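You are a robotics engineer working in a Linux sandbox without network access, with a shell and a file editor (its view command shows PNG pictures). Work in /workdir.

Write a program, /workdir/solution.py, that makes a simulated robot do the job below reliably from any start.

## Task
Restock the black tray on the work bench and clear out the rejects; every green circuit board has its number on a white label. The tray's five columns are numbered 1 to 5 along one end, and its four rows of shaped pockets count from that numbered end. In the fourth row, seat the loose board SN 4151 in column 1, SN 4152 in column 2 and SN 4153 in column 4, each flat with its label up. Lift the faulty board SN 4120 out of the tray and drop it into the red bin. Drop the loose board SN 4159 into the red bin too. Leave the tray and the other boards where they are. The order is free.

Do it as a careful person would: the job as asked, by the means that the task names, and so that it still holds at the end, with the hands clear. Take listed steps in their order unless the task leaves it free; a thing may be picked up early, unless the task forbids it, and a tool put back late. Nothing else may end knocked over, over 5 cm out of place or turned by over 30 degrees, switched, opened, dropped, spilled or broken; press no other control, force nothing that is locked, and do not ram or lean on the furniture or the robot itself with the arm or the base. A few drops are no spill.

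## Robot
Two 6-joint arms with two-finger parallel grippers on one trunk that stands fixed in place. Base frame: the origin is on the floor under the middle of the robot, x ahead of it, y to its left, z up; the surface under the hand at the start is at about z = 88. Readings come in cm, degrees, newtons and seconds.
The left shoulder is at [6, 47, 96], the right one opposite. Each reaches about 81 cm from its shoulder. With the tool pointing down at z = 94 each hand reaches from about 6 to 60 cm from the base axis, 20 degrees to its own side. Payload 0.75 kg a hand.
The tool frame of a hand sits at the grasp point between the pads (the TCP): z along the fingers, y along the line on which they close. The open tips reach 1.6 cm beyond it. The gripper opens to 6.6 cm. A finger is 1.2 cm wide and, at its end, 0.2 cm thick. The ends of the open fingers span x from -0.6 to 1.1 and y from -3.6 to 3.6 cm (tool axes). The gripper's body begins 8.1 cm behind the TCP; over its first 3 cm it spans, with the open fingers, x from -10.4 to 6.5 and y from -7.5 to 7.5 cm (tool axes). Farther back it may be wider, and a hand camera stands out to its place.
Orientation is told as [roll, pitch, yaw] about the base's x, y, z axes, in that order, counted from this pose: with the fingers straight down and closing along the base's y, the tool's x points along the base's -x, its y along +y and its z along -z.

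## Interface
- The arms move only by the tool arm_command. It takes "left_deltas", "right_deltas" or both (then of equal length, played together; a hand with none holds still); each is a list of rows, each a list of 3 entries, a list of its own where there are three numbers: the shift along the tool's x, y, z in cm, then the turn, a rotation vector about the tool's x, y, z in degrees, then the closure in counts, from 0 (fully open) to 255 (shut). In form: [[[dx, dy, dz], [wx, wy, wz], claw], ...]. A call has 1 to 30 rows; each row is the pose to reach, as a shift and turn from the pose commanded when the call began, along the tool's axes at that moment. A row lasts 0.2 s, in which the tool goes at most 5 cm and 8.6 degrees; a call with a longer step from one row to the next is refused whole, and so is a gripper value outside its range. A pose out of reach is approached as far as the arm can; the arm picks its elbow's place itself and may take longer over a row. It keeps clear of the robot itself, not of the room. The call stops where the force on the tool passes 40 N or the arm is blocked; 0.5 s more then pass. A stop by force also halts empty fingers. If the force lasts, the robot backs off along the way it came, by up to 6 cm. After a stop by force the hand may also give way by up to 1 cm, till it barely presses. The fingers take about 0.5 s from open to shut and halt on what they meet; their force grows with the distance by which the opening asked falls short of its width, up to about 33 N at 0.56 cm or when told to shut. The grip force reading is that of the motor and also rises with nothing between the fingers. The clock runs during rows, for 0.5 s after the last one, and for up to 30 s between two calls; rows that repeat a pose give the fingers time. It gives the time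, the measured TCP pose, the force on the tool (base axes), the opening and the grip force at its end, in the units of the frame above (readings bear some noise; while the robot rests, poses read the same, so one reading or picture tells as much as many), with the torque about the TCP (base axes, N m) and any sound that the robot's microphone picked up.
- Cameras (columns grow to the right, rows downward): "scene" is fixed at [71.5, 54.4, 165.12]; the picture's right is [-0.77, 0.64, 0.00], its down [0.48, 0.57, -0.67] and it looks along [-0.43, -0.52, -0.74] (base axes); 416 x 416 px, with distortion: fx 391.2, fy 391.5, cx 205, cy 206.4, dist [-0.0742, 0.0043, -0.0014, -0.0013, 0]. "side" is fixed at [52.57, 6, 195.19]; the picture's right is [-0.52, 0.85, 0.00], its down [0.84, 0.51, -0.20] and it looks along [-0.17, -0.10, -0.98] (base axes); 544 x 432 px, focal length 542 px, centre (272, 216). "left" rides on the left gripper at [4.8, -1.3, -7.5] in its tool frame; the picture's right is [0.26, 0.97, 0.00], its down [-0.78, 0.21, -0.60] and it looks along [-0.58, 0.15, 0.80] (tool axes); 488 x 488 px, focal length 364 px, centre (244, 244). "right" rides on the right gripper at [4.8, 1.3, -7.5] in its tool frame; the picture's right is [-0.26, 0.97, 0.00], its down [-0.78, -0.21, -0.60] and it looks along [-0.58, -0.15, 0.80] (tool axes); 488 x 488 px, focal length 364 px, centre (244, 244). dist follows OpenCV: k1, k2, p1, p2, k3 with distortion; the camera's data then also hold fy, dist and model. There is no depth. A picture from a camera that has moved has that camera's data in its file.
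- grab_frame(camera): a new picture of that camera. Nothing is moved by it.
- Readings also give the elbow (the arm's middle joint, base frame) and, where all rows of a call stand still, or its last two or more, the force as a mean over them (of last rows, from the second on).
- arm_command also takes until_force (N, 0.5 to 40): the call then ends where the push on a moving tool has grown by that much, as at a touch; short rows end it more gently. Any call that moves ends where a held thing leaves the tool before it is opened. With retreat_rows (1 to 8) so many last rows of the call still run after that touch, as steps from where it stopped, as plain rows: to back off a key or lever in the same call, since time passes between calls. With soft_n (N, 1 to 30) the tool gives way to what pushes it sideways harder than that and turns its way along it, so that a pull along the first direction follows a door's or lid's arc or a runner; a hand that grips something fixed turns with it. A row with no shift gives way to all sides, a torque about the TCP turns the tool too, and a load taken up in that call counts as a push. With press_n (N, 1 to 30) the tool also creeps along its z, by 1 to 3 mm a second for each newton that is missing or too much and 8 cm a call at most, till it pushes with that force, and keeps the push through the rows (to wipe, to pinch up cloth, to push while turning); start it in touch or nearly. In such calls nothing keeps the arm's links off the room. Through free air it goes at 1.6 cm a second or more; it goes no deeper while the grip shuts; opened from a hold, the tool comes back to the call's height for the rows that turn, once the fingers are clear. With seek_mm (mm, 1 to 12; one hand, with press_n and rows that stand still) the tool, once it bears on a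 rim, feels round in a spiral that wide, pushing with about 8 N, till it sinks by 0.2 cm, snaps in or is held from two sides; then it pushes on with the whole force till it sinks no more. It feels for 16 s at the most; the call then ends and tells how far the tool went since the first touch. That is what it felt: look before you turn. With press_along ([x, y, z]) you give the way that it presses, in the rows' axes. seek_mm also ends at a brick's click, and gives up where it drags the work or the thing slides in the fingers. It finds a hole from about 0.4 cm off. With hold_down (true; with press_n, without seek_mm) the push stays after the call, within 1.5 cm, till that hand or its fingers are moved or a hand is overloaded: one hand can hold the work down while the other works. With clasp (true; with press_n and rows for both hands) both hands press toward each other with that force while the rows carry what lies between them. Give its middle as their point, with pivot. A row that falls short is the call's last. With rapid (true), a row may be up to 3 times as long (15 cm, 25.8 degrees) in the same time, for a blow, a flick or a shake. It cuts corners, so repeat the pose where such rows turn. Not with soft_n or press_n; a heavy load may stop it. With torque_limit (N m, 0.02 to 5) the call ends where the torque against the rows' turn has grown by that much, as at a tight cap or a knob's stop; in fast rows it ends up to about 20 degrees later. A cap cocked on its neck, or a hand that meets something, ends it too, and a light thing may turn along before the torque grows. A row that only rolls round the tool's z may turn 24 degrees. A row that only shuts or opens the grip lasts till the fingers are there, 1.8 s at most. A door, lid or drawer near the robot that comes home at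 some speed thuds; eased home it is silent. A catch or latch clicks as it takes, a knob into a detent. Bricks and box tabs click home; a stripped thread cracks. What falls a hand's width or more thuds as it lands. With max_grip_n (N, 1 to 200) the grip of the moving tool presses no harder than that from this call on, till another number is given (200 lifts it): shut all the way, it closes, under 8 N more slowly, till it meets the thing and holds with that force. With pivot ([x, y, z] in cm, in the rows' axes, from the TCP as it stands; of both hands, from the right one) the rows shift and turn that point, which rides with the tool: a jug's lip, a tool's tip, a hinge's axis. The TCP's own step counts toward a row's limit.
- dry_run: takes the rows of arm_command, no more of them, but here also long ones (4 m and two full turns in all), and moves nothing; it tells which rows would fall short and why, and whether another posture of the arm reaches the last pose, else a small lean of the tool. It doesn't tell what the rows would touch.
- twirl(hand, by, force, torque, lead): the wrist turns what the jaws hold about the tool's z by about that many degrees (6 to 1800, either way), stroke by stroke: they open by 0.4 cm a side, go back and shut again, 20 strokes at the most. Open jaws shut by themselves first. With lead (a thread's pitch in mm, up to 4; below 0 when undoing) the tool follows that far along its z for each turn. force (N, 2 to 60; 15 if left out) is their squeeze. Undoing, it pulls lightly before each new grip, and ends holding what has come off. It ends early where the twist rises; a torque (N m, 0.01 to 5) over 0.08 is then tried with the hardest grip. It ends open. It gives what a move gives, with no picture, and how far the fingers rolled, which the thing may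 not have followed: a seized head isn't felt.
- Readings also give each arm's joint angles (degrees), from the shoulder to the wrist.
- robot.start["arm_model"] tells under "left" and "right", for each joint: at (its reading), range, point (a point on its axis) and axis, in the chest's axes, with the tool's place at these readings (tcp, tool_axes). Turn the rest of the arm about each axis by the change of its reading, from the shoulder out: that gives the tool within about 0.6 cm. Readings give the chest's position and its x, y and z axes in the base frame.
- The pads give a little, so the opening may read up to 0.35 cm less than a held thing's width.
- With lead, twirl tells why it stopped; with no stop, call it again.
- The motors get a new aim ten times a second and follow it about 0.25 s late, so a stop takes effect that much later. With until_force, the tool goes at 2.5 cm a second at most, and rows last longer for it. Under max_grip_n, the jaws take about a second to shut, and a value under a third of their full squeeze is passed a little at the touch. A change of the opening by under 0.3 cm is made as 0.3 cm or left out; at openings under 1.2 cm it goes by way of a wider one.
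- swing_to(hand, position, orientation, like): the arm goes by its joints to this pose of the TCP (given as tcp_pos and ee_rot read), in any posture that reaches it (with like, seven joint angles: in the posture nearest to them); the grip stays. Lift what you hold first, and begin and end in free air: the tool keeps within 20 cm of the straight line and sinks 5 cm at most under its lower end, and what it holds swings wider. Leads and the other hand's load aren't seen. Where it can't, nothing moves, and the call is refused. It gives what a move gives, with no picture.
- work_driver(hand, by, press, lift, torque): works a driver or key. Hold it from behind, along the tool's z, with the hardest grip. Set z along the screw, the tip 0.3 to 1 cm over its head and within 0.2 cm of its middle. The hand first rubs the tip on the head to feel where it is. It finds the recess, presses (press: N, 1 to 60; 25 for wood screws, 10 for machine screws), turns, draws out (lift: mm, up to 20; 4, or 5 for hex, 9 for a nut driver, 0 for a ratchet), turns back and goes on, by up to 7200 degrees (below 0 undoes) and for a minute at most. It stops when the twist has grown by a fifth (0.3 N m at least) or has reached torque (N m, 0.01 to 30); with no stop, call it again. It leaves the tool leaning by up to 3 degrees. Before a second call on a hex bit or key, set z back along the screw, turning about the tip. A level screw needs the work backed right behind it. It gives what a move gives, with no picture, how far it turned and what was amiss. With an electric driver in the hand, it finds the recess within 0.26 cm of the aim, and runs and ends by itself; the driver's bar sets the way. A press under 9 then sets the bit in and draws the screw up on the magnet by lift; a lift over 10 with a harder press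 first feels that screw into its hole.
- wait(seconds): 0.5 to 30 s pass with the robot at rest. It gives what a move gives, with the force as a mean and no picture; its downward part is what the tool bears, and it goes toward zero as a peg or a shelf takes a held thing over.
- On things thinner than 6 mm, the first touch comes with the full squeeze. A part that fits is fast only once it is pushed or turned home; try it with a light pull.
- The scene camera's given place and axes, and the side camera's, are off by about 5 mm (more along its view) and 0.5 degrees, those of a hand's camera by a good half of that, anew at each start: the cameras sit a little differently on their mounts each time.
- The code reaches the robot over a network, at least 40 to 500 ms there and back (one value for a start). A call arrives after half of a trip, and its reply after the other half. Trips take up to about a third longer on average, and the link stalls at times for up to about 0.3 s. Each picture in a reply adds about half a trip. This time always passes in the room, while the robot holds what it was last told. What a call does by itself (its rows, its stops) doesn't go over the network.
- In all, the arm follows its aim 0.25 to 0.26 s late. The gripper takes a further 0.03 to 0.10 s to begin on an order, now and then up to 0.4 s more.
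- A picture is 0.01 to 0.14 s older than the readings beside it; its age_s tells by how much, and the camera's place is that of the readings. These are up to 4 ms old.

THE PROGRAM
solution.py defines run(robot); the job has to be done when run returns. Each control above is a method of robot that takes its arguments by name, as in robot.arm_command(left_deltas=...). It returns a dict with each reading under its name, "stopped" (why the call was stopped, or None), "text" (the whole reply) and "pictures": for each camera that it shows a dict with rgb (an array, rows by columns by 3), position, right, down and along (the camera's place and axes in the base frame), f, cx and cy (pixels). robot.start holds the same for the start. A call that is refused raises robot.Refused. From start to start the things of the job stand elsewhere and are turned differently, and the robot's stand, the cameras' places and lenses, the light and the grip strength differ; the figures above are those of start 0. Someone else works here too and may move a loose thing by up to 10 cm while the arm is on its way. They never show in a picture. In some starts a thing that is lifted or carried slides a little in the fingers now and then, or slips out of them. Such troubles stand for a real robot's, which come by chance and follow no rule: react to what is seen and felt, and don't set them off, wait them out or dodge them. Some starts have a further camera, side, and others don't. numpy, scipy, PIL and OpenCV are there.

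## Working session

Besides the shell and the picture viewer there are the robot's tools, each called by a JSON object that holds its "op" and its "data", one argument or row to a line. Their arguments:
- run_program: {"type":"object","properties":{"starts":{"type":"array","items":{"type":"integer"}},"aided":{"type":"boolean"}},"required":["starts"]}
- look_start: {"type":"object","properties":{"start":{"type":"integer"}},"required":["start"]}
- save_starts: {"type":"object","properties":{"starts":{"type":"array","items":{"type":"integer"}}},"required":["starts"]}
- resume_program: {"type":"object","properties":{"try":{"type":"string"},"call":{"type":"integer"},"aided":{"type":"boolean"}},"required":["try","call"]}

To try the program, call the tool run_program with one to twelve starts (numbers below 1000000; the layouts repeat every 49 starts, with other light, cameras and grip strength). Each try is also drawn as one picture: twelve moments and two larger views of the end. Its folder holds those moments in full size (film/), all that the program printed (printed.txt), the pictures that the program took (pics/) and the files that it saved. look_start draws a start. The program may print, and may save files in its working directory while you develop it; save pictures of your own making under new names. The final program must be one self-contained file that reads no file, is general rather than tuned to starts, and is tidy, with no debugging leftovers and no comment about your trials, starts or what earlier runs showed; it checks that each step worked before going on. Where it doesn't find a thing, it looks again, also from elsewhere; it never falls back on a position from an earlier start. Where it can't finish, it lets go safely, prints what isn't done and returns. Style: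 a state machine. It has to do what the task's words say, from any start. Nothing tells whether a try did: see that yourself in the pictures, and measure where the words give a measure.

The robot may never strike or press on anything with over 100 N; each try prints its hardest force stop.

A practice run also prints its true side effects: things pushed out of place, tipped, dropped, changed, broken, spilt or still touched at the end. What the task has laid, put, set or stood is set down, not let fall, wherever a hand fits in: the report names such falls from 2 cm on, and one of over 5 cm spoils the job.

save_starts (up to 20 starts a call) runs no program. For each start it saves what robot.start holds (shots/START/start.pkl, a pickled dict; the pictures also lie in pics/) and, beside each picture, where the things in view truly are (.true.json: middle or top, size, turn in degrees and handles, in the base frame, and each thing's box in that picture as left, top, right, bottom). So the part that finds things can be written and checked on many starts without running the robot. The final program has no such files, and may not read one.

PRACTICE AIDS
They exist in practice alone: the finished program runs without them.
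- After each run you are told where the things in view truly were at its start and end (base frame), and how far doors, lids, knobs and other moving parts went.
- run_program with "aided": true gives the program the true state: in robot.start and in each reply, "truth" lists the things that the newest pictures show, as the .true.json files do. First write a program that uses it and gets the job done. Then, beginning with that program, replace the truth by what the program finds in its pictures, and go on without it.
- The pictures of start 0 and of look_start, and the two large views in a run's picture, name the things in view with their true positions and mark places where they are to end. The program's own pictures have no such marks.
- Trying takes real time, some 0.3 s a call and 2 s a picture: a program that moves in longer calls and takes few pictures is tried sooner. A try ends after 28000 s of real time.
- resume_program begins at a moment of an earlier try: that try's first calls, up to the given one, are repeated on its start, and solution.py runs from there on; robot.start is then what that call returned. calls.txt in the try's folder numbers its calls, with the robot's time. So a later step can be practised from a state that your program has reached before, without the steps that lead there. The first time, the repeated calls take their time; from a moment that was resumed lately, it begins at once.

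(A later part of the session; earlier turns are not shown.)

```bash
cd /workdir && ls && wc -l src/*.py && cat src/00_head.py src/10_geom.py src/20_view.py src/25_hand.py
```

```text
build.py
dev
mont.py
pics
runs
shots
snaps.py
solution.py
src
src_007
src_008
start0
truth.py
v
   24 src/00_head.py
  104 src/10_geom.py
  113 src/20_view.py
   57 src/25_hand.py
   58 src/28_label.py
  156 src/30_board.py
   92 src/40_tray.py
   74 src/45_bin.py
  224 src/50_arm.py
  182 src/60_scene.py
   94 src/65_grip.py
  504 src/70_job.py
 1682 total
"""Restocks the tray with three circuit boards and drops two rejects into the red bin.

The hand cameras find everything. The tray's pockets also serve to calibrate the arms' joints. Boards are held by their
connector, and each one is steered into its pocket with pictures that show the board and the pocket's rim together.
"""
import base64
import itertools
import math
from collections import namedtuple

import cv2
import numpy as np
from scipy.optimize import least_squares, minimize
from scipy.spatial.transform import Rotation

BIN = 'bin'
# Each board's number, whether it begins in the tray, and where it belongs: a pocket (row, column) or the bin.
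ORDERS = [(4151, False, (4, 1)), (4152, False, (4, 2)), (4153, False, (4, 4)), (4159, False, BIN), (4120, True, BIN)]
BENCH = 88.0


class Setback(Exception):
    """A step didn't work."""

# ---------------------------------------------------------------- geometry (cm, degrees)

def pose(R=None, p=(0, 0, 0)):
    T = np.eye(4)
    T[:3, :3] = np.eye(3) if R is None else R
    T[:3, 3] = p
    return T


def inv(T):
    return pose(T[:3, :3].T, -T[:3, :3].T @ T[:3, 3])


def apply(T, points):
    return np.asarray(points, float) @ T[:3, :3].T + T[:3, 3]


def turn(vector):
    """Rotation matrix of a rotation vector in degrees."""
    return cv2.Rodrigues(np.radians(np.asarray(vector, float)))[0]


def turn_vector(R):
    return Rotation.from_matrix(R[:3, :3]).as_rotvec(degrees=True)


def twist(v):
    """Pose of a small motion: three shifts, three turns in radians."""
    return pose(cv2.Rodrigues(np.asarray(v[3:6], float))[0], v[:3])


def flat(x, y, z, yaw):
    return pose(turn((0, 0, yaw)), (x, y, z))


def raised(T, height):
    return pose(T[:3, :3], T[:3, 3] + (0, 0, height))


def between(A, B, share):
    return pose(A[:3, :3] @ turn(share * turn_vector(A[:3, :3].T @ B[:3, :3])), A[:3, 3] + share * (B[:3, 3] - A[:3, 3]))


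def rotation_of(axes):
    """The rotation whose x, y and z axes are these rounded rows."""
    u, _, v = np.linalg.svd(np.array(axes, float).T)
    return u @ v


def yaw_of(T):
    return math.degrees(math.atan2(T[1, 0], T[0, 0]))


def tilt_of(T):
    return math.degrees(math.acos(np.clip(T[2, 2], -1, 1)))


def wrap(angle):
    return (angle + 180) % 360 - 180


def gap(A, B):
    """Distance and angle between two poses."""
    return np.linalg.norm(A[:3, 3] - B[:3, 3]), np.linalg.norm(turn_vector(A[:3, :3].T @ B[:3, :3]))


def box_corners(x0, x1, y0, y1, z0, z1):
    return np.array([(x, y, z) for x in (x0, x1) for y in (y0, y1) for z in (z0, z1)], float)


def beyond(*excess):
    """Distance from a region, given by how much points exceed each of its bounds; below zero inside it."""
    excess = np.array(excess)
    return np.linalg.norm(np.maximum(excess, 0), axis=0) + np.minimum(excess.max(axis=0), 0)


def box_distance(points, *bounds):
    """Distance of points from a box, or from a rectangle if there are only four bounds."""
    return beyond(*(np.maximum(low - x, x - high) for x, low, high in zip(np.transpose(points), bounds[::2], bounds[1::2])))


def wall_distance(points, outer, inner, top):
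    """The least distance of points from the walls of an open box, on that side of them where the lowest point is."""
    flat_points = np.abs(points[:, :2])
    if np.all(flat_points[points[:, 2].argmin()] < np.add(outer, inner) / 2):
        beside = -beyond(*(flat_points - inner).T)
    else:
        beside = beyond(*(flat_points - outer).T)
    return beyond(beside, points[:, 2] - top).min()


def level_distance(a, b):
    return math.hypot(a[0] - b[0], a[1] - b[1])


def blur(image, sigma):
    return cv2.GaussianBlur(image, (0, 0), sigma) if sigma > 0.3 else image


def fill_hull(mask, pixels, value):
    pixels = np.clip(np.asarray(pixels), -1e4, 1e4)
    cv2.fillConvexPoly(mask, cv2.convexHull(np.round(pixels * 16).astype(np.int32)), value, shift=4)


# ---------------------------------------------------------------- pictures

class View:
    """One picture, without distortion. `camera` is its pose in the base frame, as far as it is known."""

    def __init__(self, picture):
        self.K = np.array([[picture['f'], 0, picture['cx'] - 0.5],
                           [0, picture.get('fy', picture['f']), picture['cy'] - 0.5], [0, 0, 1.0]])
        rgb = np.ascontiguousarray(picture['rgb'])
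        if picture.get('dist') is not None:
            rgb = cv2.undistort(rgb, self.K, np.asarray(picture['dist'], float))
        self.rgb = rgb.astype(np.float32)
        self.size = rgb.shape[1], rgb.shape[0]
        axes = np.array([picture['right'], picture['down'], picture['along']], float).T
        self.camera = pose(Rotation.from_matrix(axes).as_matrix(), picture['position'])
        self.clear = np.ones(rgb.shape[:2], np.uint8)
        self.features = features(self.rgb)

    def pixels(self, points):
        """Pixels of points that are given in the camera's frame."""
        q = np.asarray(points) @ self.K.T
        return q[..., :2] / np.maximum(q[..., 2:], 0.05)

    def inside(self, pixels, border=0):
        return np.all((pixels >= border) & (pixels <= np.array(self.size) - 1 - border), axis=-1)

    def on_level(self, pixels, z):
        """Where the rays through these pixels meet the height z."""
        rays = np.c_[pixels, np.ones(len(pixels))] @ (self.camera[:3, :3] @ np.linalg.inv(self.K)).T
        return self.camera[:3, 3] + rays * ((z - self.camera[2, 3]) / np.minimum(rays[:, 2], -1e-3))[:, None]

    def rectify(self, image, T, grid, mode=cv2.INTER_LINEAR):
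        """Resamples a picture on a grid in the plane z = 0 of the pose T (camera frame)."""
        H = self.K @ T[:3, [0, 1, 3]] @ grid.to_plane
        return cv2.warpPerspective(image, H, grid.size, flags=mode | cv2.WARP_INVERSE_MAP)

    def green_area(self, T, x, y):
        """How many square cm of a rectangle with these half sides, about the pose T (base frame), look like a board."""
        green = self.clear * (blur(self.features[..., 1], 3) > 0.035)
        return self.rectify(green, inv(self.camera) @ T, Grid(-x, x, -y, y, 4), cv2.INTER_NEAREST).sum() / 16


class Grid:
    """Samples of a plane: rows run along its x, columns along its y."""

    def __init__(self, x0, x1, y0, y1, per_cm):
        self.per_cm = per_cm
        self.size = round((y1 - y0) * per_cm), round((x1 - x0) * per_cm)
        step = 1 / per_cm
        self.to_plane = np.array([[0, step, x0 + step / 2], [step, 0, y0 + step / 2], [0, 0, 1]])
        self.y, self.x = np.meshgrid(y0 + step * (np.arange(self.size[0]) + 0.5),
                                     x0 + step * (np.arange(self.size[1]) + 0.5))

    def pixels(self, points):
        return (np.asarray(points)[:, 1::-1] - self.to_plane[1::-1, 2]) * self.per_cm


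def features(rgb):
    """Two channels that depend little on the light: log brightness and greenness."""
    r, g, b = cv2.split(rgb)
    total = r + g + b
    return cv2.merge([np.log(total / 3 + 12), np.clip((g - (r + 3 * b) / 4) / (total + 90), 0, 0.12)])


def find_edges(view, image, T, points, tangents, reach):
    """Looks, across each model edge, for the step from dark (left of the tangent) to bright.

    Gives the pixels found, the edges' normals in the picture and the heights of the steps."""
    at = view.pixels(apply(T, points))
    along = view.pixels(apply(T, points + 0.02 * tangents)) - at
    along /= np.linalg.norm(along, axis=1, keepdims=True) + 1e-9
    normals = np.c_[-along[:, 1], along[:, 0]]
    steps = np.arange(-reach - 3, reach + 4)
    line = at[:, None] + steps[:, None] * normals[:, None]
    profile = np.mean([np.exp(cv2.remap(image, (line + k * along[:, None]).astype(np.float32), None, cv2.INTER_LINEAR))
                       for k in (-1.5, 0, 1.5)], axis=0)
    bright, dark = profile[:, 3:-1] + 0.5 * profile[:, 4:], profile[:, 1:-3] + 0.5 * profile[:, :-4]
    before, peak, after = ((bright - dark)[:, k:k + 2 * reach + 1] for k in range(3))
    step = np.log(bright / dark)[:, 1:-1] * (peak >= np.maximum(before, after))
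    k = np.argmax(np.minimum(step, 0.3 + 0.1 * step) * (1 - 0.5 * (steps[3:-3] / reach) ** 2), axis=1)
    before, peak, after, step = (a[np.arange(len(k)), k] for a in (before, peak, after, step))
    offset = steps[k + 3] + np.clip(0.5 * (before - after) / np.minimum(before - 2 * peak + after, -1e-6), -1, 1)
    return at + offset[:, None] * normals, normals, step


def fit_edges(view, image, T, points, tangents, reaches, prior, shown):
    """Refines the pose T (camera frame) of an edge model; `shown` tells which of its points can be seen.

    Gives the pose, the points that were looked for, those that were found, and the pose's information matrix."""
    looked = found = np.zeros(len(points), bool)
    A = np.zeros((6, 6))
    for reach in reaches:
        looked = shown(T)
        found = np.zeros(len(points), bool)
        if looked.sum() < 12:
            break
        model = points[looked]
        target, normals, step = find_edges(view, image, T, model, tangents[looked], reach)
        for scale in (reach, 0.5 * reach, 0.3 * reach):
            P = apply(T, model)
            at = view.pixels(P)
            error = np.sum((target - at) * normals, axis=1)
            weight = np.clip(step / 0.25, 0, 1) * np.clip(1 - (error / max(scale, 1.2)) ** 2, 0, 1) ** 2
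            d = (normals @ view.K[:2] - np.outer(np.sum(normals * at, axis=1), [0, 0, 1])) / P[:, 2:] @ T[:3, :3]
            J = np.c_[d, np.cross(model, d)]
            A = (J.T * weight) @ J / max(scale / 2, 1) ** 2
            off = inv(T) @ prior[0]
            b = J.T @ (weight * error) / max(scale / 2, 1) ** 2 + prior[1] @ np.r_[off[:3, 3], np.radians(turn_vector(off))]
            T = T @ twist(np.linalg.solve(A + prior[1], b))
        found[looked] = (step > 0.1) & (np.abs(error) < 1.2)
    return T, looked, found, A


# ---------------------------------------------------------------- the hand (tool frame)

FULL_OPENING, EMPTY = 6.6, 0.6         # shut fingers hold no connector below the second opening
TIP = np.array([0.37, 0, 1.66])
WRIST = np.array([0, 0, -20.0])
# Sections of a finger: z, its span in x, and its span in y counted from half the opening.
FINGER = [(1.66, -0.2, 0.95, 0.0, 0.15), (-2.2, -1.4, 2.1, 0.28, 2.1), (-4.6, -2.2, 3.3, 0.4, 2.7),
          (-6.0, -2.3, 2.8, 0.4, 2.7)]
FINGER_CORNERS = np.array([(x, y, z) for z, x0, x1, y0, y1 in FINGER for x in (x0, x1) for y in (y0, y1)])
FINGER_EDGES = np.vstack([(1 - u) * FINGER_CORNERS[:-4] + u * FINGER_CORNERS[4:] for u in np.r_[0:0.25:0.02, 0.3:1:7j]])
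# Faces of the gripper's body that look toward the fingertips: spans in x and y, and z.
BODY_FACES = [(-2.7, 2.7, -7.5, 7.5, -8.0), (3.0, 6.5, -3.0, 3.0, -6.5), (-10.4, -4.0, -4.5, 4.5, -9.5)]
BODY = np.array([(x, y, z) for x0, x1, y0, y1, z in BODY_FACES
                 for x in np.linspace(x0, x1, 5) for y in np.linspace(y0, y1, 11)])
MOUNTS = {'left': pose(turn((-31.164, -23.989, 72.442)), (4.82, -1.29, -7.45)),
          'right': pose(turn((-25.691, -33.379, 100.8)), (4.82, 1.29, -7.45))}


def downward(pitch, yaw):
    """Orientation of a tool that points down; with a pitch above zero its camera looks more steeply."""
    return turn((0, 0, yaw)) @ turn((0, pitch, 0)) @ np.diag([-1.0, 1, -1])


def finger_points(opening, side, points):
    return (points + (0, opening / 2, 0)) * (1, side, 1)


def hand_points(opening):
    """Points on the gripper's body and on the edges of the fingers."""
    return np.vstack([BODY] + [finger_points(opening, side, FINGER_EDGES) for side in (-1, 1)])


def hide_fingers(view, mount, opening):
    """Marks the fingers in a hand camera's picture; `mount` is the camera's pose in the tool frame."""
    for side in (-1, 1):
        corners = finger_points(opening, side, FINGER_CORNERS)
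        for k in range(0, len(corners) - 4, 4):
            fill_hull(view.clear, view.pixels(apply(inv(mount), corners[k:k + 8])), 0)
    view.clear = cv2.erode(view.clear, np.ones((9, 9), np.uint8))


def fit_mount(views, mount):
    """The camera's pose on the hand, from the outline of the open fingers; None if that isn't clear."""
    weights = [np.exp(4 * (blur(view.features[..., 0], 12) - 5)) for view in views]
    backlit = sum(w * view.features[..., 0] for w, view in zip(weights, views)) / sum(weights)
    points, tangents = [], []
    for side in (-1, 1):
        back, front = np.array([(-0.15, side * 3.32, 1.66), (0.9, side * 3.32, 1.66)])
        flank = (0.78, side * 0.84, -3) if side * mount[1, 3] > 0 else (0.89, side * 0.22, -3)
        for a, b in ((back + (-0.89, side * 0.22, -3), back), (back, front), (front, front + flank)):
            points += [a + u * (b - a) for u in np.linspace(0.12, 0.88, 12)]
            tangents += [side * (a - b) / np.linalg.norm(a - b)] * 12
    prior = inv(mount), np.diag([1 / 0.2 ** 2] * 3 + [1 / 0.004 ** 2] * 3)
    T, _, found, _ = fit_edges(views[0], backlit, inv(mount), np.array(points), np.array(tangents), (24, 12, 6, 4, 3), prior,
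                               lambda T: np.ones(len(points), bool))
    return inv(T) if found.reshape(6, 12).mean(axis=1).min() > 0.6 else None
```

```bash
cd /workdir && cat src/50_arm.py src/65_grip.py
```

```text
# ---------------------------------------------------------------- an arm

JOINTS = [0, 1, 3, 4, 5, 6]
SLACK = np.array([0.2, 0.9, 0.3, 0.2, 0.2, 0.2])           # how far friction makes a joint trail its command
JITTER = np.array([0.12, 0.25, 0.2, 0.15, 0.15, 0.15])     # how unevenly it follows a small step
ERROR_WEIGHTS = np.array([1, 1, 0.7, 2.5, 2.5, 4.5])       # per cm of shift and per radian of turn
REACH, FULL_REACH = 58.0, 58.9                             # from the shoulder to the wrist: as planned, and at most
CRUISE = BENCH + 9.5                                       # nothing that travels is lower than this
ROW_SHIFT, ROW_TURN = 2.2, 5.0


class Arm:
    """Moves one arm. Joint angles are as read; poses are true ones, with the joints' offsets allowed for."""

    def __init__(self, robot, name):
        self.robot, self.name, self.side = robot, name, 1 if name == 'left' else -1
        start, model = robot.start, robot.start['arm_model'][name]
        chest = pose(rotation_of(start['chest axes']), start['chest position'])
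        axes = np.array(model['axis'])[JOINTS] @ chest[:3, :3].T
        self.axes = axes / np.linalg.norm(axes, axis=1, keepdims=True)
        self.points = apply(chest, np.array(model['point'])[JOINTS])
        self.zero = np.array(model['at'])[JOINTS]
        self.zero_pose = chest @ pose(rotation_of(model['tool_axes']), model['tcp'])
        self.limits = np.array(model['range'])[JOINTS] + (4, -4)
        self.shoulder = self.points[1]
        self.offsets, self.slack = np.zeros(6), np.zeros(6)
        self.strain = np.zeros(6)       # how much more than by their slack the joints have stayed behind
        self.mount = MOUNTS[name]
        self.claw = round(255 * (1 - min(start[name + '_opening'] / FULL_OPENING, 1)))
        self.load = None        # pose of the held board in the tool frame
        self.cruise = CRUISE
        self.read(start)

    def read(self, reply):
        """Takes in a reply; the finely read TCP makes up for the rounding of the joint angles."""
        joints = np.array(reply[self.name + '_joint angles'])[JOINTS]
        T, J = self.chain(joints)
        self.joints = joints + J[:3].T @ np.linalg.solve(J[:3] @ J[:3].T + 0.02 * np.eye(3),
                                                         reply[self.name + '_tcp_pos'] - T[:3, 3])
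        self.opening = reply[self.name + '_opening']

    # -- kinematics

    def chain(self, angles):
        """The tool's pose, and its shift and turn (radians) for a degree of each joint."""
        T, axes, points = np.eye(4), np.zeros((6, 3)), np.zeros((6, 3))
        for k, (axis, point) in enumerate(zip(self.axes, self.points)):
            axes[k], points[k] = T[:3, :3] @ axis, apply(T, point)
            R = turn(axis * (angles[k] - self.zero[k]))
            T = T @ pose(R, point - R @ point)
        T = T @ self.zero_pose
        return T, np.radians(np.c_[np.cross(axes, T[:3, 3] - points), axes].T)

    def tool_at(self, joints):
        return self.chain(joints + self.offsets)[0]

    @property
    def tool(self):
        return self.tool_at(self.joints)

    def solve(self, goal, joints=None):
        """Joint angles for a pose, nearest to the given ones if any; None where the joints can't get there."""
        fresh = joints is None
        if fresh:
            now, wanted = (apply(T, WRIST) - self.shoulder for T in (self.zero_pose, goal))
            swing = wrap(math.degrees(math.atan2(wanted[1], wanted[0]) - math.atan2(now[1], now[0])))
            joints = np.array([self.zero[0] + swing * self.axes[0, 2], 15, 70, 0, 95, 0])
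            T, J = self.chain(joints)
            joints[5] = yaw_of(inv(T) @ goal) * np.sign(J[3:, 5] @ T[:3, 2])
        for _ in range(30):
            T, J = self.chain(joints + self.offsets)
            error = np.r_[goal[:3, 3] - T[:3, 3], np.radians(turn_vector(goal[:3, :3] @ T[:3, :3].T))]
            step = np.linalg.lstsq(J, error, rcond=1e-6)[0]
            joints = joints + step / max(1, np.abs(step).max() / 15)
            if np.abs(step).max() < 0.02:
                joints = wrap(joints) if fresh else joints
                margin = 0 if fresh else 3.5
                return joints if np.all((joints > self.limits[:, 0] - margin) & (joints < self.limits[:, 1] + margin)) else None
        return None

    def solve_about(self, goal):
        """Like solve, but with a small turn about the fingers or less lean where a joint is at its end."""
        axis = np.cross(goal[:3, 2], (0, 0, -1))
        lean = axis * math.degrees(math.asin(np.linalg.norm(axis))) / (np.linalg.norm(axis) + 1e-9)
        for share, yaw in itertools.product((0, 0.3, 0.6, 1), (0, 5, -5, 10, -10)):
            joints = self.solve(self.aloft(pose(turn(share * lean) @ goal[:3, :3], goal[:3, 3]) @ flat(0, 0, 0, yaw)))
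            if joints is not None:
                return joints
        return None

    def stretch(self, T):
        return np.linalg.norm(apply(T, WRIST) - self.shoulder)

    def within_reach(self, T, reach=REACH):
        """The pose, leant about the TCP as far as needed to bring the wrist within reach."""
        for _ in range(25):
            excess = self.stretch(T) - reach
            if excess < 0.01:
                break
            axis = np.cross(T[:3, 2], apply(T, WRIST) - self.shoulder)
            T = pose(turn(axis / np.linalg.norm(axis) * min(2.8 * excess, 5)) @ T[:3, :3], T[:3, 3])
        return T

    def aloft(self, T):
        """The pose, raised until the hand and its load are above everything on the bench."""
        points = hand_points(self.opening)
        if self.load is not None:
            points = np.vstack([points, apply(self.load, BOARD_BOX)])
        for _ in range(3):
            T = self.within_reach(T)
            T = raised(T, max(0, self.cruise - apply(T, points)[:, 2].min()))
        return self.within_reach(T)

    # -- motion

    def command(self, rows):
        try:
            reply = self.robot.arm_command(**{self.name + '_deltas': rows})
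        except self.robot.Refused as refusal:
            raise Setback(f'the {self.name} arm refused a move: {refusal}')
        self.read(reply)
        if reply['stopped']:
            self.slack = np.zeros(6)
            raise Setback(f'the {self.name} arm was stopped: {reply["stopped"]}')
        if self.load is not None and self.opening < EMPTY:
            raise Setback('the board has slipped out of the fingers')

    def play(self, path):
        """One call through these joint angles, each joint commanded ahead by its slack."""
        origin = inv(self.chain(self.joints + self.slack)[0])
        poses, slack = [np.eye(4)], self.slack
        for before, joints in zip([self.joints, *path], path):
            slack = np.clip(slack + 15 * (joints - before), -SLACK, SLACK)
            last, T = poses[-1], origin @ self.chain(joints + slack)[0]
            count = math.ceil(max(np.divide(gap(last, T), (4.5, 8))) + 1e-9)
            poses += [between(last, T, (k + 1) / count) for k in range(count)]
        self.command([[T[:3, 3].tolist(), turn_vector(T).tolist(), self.claw] for T in poses[1:] + poses[-1:] * 2])
        behind = path[-1] + slack - self.joints
        self.slack = np.clip(behind, -SLACK, SLACK)
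        self.strain = self.strain + behind - self.slack
        if gap(self.tool, self.tool_at(path[-1]))[0] > 2.5:
            raise Setback(f'the {self.name} arm fell short')

    def follow(self, path, pace=1.0):
        """Goes through these joint angles, easing in and out."""
        if any(joints is None for joints in path):
            raise Setback(f'the way is out of the {self.name} arm\'s reach')
        path = np.array([self.joints, *path])
        poses = [self.tool_at(joints) for joints in path]
        lengths = np.cumsum([0] + [max(np.divide(gap(A, B), (ROW_SHIFT, ROW_TURN))) / pace + 1e-6
                                   for A, B in zip(poses, poses[1:])])
        if lengths[-1] < 0.1:
            return
        parts = math.ceil(lengths[-1] / 15)
        for part in range(parts):
            u = np.linspace(0, 1, math.ceil(1.5 * lengths[-1] / parts) + 2)[1:]
            at = (part + u * u * (3 - 2 * u)) * lengths[-1] / parts
            self.play(np.array([np.interp(at, lengths, column) for column in path.T]).T)

    def move(self, goal, pace=1.0):
        """Goes straight to a pose."""
        start, path = self.tool, [self.joints]
        count = math.ceil(max(np.divide(gap(start, goal), (1.5, 4))) + 1e-9)
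        for k in range(count):
            if path[-1] is not None:
                path.append(self.solve(self.within_reach(between(start, goal, (k + 1) / count), FULL_REACH), path[-1]))
        self.follow(path[1:], pace)

    def rise(self):
        self.move(self.aloft(self.tool), 0.6)

    def travel(self, goal):
        """Goes straight up, across above everything on the bench, and to the pose above `goal`."""
        last = self.solve_about(goal)
        if last is None:
            raise Setback(f'the place is out of the {self.name} arm\'s reach')
        self.rise()
        start, end, path = self.tool[:3, 3], self.tool_at(last)[:3, 3], []
        for share in np.linspace(0, 1, 21)[1:]:
            joints = self.joints + share * (last - self.joints)
            path.append(self.solve(self.aloft(pose(self.tool_at(joints)[:3, :3], start + share * (end - start))), joints))
        self.follow(path)

    def miss(self, goal, focus):
        """The weighted error from the goal at the point `focus` of the tool, and how each joint changes it."""
        T, J = self.chain(self.joints + self.offsets)
        J[:3] += np.cross(J[3:].T, T[:3, :3] @ focus).T
        error = np.r_[apply(goal, focus) - apply(T, focus), np.radians(turn_vector(goal[:3, :3] @ T[:3, :3].T))]
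        return error * ERROR_WEIGHTS, J * ERROR_WEIGHTS[:, None]

    def nudge(self, goal, focus):
        """One small step toward the goal, with only those joints whose move gains more than its jitter costs."""
        error, J = self.miss(goal, focus)
        best, least = None, error @ error
        for chosen in map(np.array, itertools.product((False, True), repeat=6)):
            if chosen.any():
                step = np.zeros(6)
                step[chosen] = np.linalg.lstsq(J[:, chosen], error, rcond=None)[0]
                noise = chosen * (JITTER + 0.15 * np.abs(np.sign(step) * SLACK - self.slack))
                cost = np.sum((error - J @ step) ** 2) + np.sum((J * noise) ** 2)
                if cost < least and np.abs(step).max() < 6:
                    best, least = step, cost
        if best is not None:
            rows = math.ceil(np.linalg.norm(error) / 0.25)
            self.play([self.joints + best * (k + 1) / rows for k in range(rows)])
        return best is not None

    def settle(self, goal, focus, tolerance):
        """Goes straight to a pose nearby and corrects what friction leaves."""
        goal, self.strain = self.within_reach(goal, FULL_REACH), np.zeros(6)
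        if np.linalg.norm(self.miss(goal, focus)[0]) > 1.3 or gap(self.tool, goal)[1] > 2.5:
            self.move(goal, 0.5)
        for _ in range(6):
            if np.linalg.norm(self.miss(goal, focus)[0]) < tolerance or not self.nudge(goal, focus):
                break
            if gap(self.tool, self.tool_at(self.joints + self.strain))[0] > 1.2:
                raise Setback(f'something is in the {self.name} hand\'s way')

    def set_opening(self, width):
        claw = round(255 * (1 - width / FULL_OPENING))
        if claw != self.claw:
            self.claw = claw
            self.command([[[0, 0, 0], [0, 0, 0], claw]] * 4)

# ---------------------------------------------------------------- grips

Way = namedtuple('Way', 'yaw width cost')       # the tool's yaw in the board's frame, and the width between the fingers
Grip = namedtuple('Grip', 'cost arm way tool opening')

GRIP_POINT = np.array([-3.415, -0.92, 0.45])    # where the fingertips go, in the board's frame
WAYS = [Way(-90, 1.71, 0), Way(90, 1.71, 7), Way(0, 3.57, 9), Way(180, 3.57, 10)]
RELEASE_GAP = 0.22
# A grip's shape: lean, tip, the two fingers' gaps and their rise. What is best, how much a change counts, and the limits.
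SHAPE, SHAPE_SCALE = np.array([0, 0, 0.6, 0.6, 0]), np.array([18, 7, 0.25, 0.25, 0.1])
SHAPE_LIMITS = [(-42, 35), (-15, 15), (0.15, 0.7), (0.15, 0.7), (-0.1, 0.35)]
# Room from the walls and from the insert, the height of the gripper's body, and reach to spare.
ROOM_WANTED, ROOM_NEEDED = np.array([1.0, 0.0, 8.0, 0.3]), np.array([-0.2, -0.2, 4.8, -0.6])
ROOM_SCALE = np.array([0.25, 0.06, 1.5, 0.25])


def grip_pose(way, shape, skew=0):
    """The tool's pose in the frame of a board that it takes by the connector, and the opening for that.

    The fingers lean along their faces and stay so in the grip; the skew and half the tip vanish as they close."""
    lean, tip, *gaps, rise = shape
    R = downward(lean, 0) @ turn((tip, 0, 0)) @ turn((0, 0, skew))
    across = box_corners(-0.7, 0.7, -way.width / 2, way.width / 2, 0, 0.75) @ R[:, 1]
    low, high = across.min() - gaps[0], across.max() + gaps[1]
    return flat(*GRIP_POINT + (0, 0, rise), way.yaw) @ pose(R, R @ ((0, (low + high) / 2, 0) - TIP)), high - low


def backed(T, distance):
    """A board's pose, shifted along its normal."""
    return T @ flat(0, 0, distance, 0)


def room(scene, arm, tool, opening):
    points = apply(tool, hand_points(opening))
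    return np.array([scene.wall_room(points), insert_distance(apply(inv(scene.tray), points)),
                     points[:len(BODY), 2].min() - scene.bench, REACH - arm.stretch(raised(tool, 2.5))])


def shape_grip(scene, arm, way, board, target):
    """The best grip of this way on a board at this pose that also suits its pose at the target (if any); or None."""
    def poses(shape, skew=0):
        tool, opening = grip_pose(way, shape, skew)
        needed = [(board @ tool, opening)]
        if tilt_of(board) > 8:
            needed.append((backed(board, 2.8) @ tool, opening))
        if target is not None:
            held = grip_pose(way, (shape[0], 0.45 * shape[1], 0, 0, shape[4]))[0]
            needed.append((raised(target, 1.2) @ held, way.width + 2 * RELEASE_GAP))
        return needed

    def cost(shape):
        tool, opening = grip_pose(way, shape)
        tips = apply(tool, [finger_points(opening, side, FINGER_CORNERS[:4]) for side in (-1, 1)])[..., 2]
        lacking = [np.maximum(ROOM_WANTED - room(scene, arm, *needed), 0) / ROOM_SCALE for needed in poses(shape)]
        faults = np.r_[(shape - SHAPE) / SHAPE_SCALE, np.maximum(0.25 - shape[2:4], 0) / 0.04, max(0.15 - tips.min(), 0) / 0.05,
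                       max(tips.mean(axis=1).max() - 0.75, 0) / 0.05, np.concatenate(lacking)]
        return way.cost + faults @ faults
    shape = SHAPE
    for size in (1, -0.5):
        simplex = shape - size * np.vstack([np.zeros(5), np.diag(SHAPE_SCALE * (1, -1, 1, 1, -1))])
        shape = minimize(cost, shape, method='Nelder-Mead', bounds=SHAPE_LIMITS,
                         options={'initial_simplex': simplex, 'xatol': 0.5, 'fatol': 0.03, 'maxfev': 200}).x
    for skew in (0, 6, -6, 12, -12):        # helps where the last joint is at its end
        if all(np.all(room(scene, arm, T, width) > ROOM_NEEDED) and arm.solve(T) is not None for T, width in poses(shape, skew)):
            return Grip(cost(shape) + (skew / 7) ** 2, arm, way, *grip_pose(way, shape, skew))
    return None


def plan_grip(scene, arms, board, target, failures=()):
    """The best grip of any of these arms, or None. Ways that have failed count as worse."""
    best = None
    for way, arm in itertools.product(WAYS, arms):
        penalty = 12 * failures.count(way)
        near = all(arm.stretch(T @ grip_pose(way, SHAPE)[0]) < REACH + 14 for T in (board, target) if T is not None)
        if near and (best is None or way.cost + penalty < best.cost):
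            grip = shape_grip(scene, arm, way, board, target)
            if grip and (best is None or grip.cost + penalty < best.cost):
                best = grip._replace(cost=grip.cost + penalty)
    return best


def place_in_bin(scene, arm, load):
    """The tool's pose that holds a board low in the middle of the bin, or None."""
    points = np.vstack([BOARD_BOX, apply(inv(load), hand_points(4)[len(BODY):])])
    points = points[points[:, 2] < 3.5]
    middle = (points.min(axis=0) + points.max(axis=0)) / 2
    options = []
    for yaw in (0, 180, 12, -12, 168, 192):
        tool = arm.within_reach(scene.bin @ flat(0, 0, 2.7, yaw) @ flat(-middle[0], -middle[1], 0, 0) @ inv(load))
        tool = raised(tool, max(scene.bench + 2.3 - apply(tool @ load, BOARD_BOX)[:, 2].min(), 0))
        joints = arm.solve(tool)
        if joints is not None and tilt_of(tool @ load) < 35:
            options.append((abs(joints[5] - arm.joints[5]) + 8 * tilt_of(tool @ load) + 200 * bool(yaw % 180), tool))
    return min(options, key=lambda option: option[0])[1] if options else None
```

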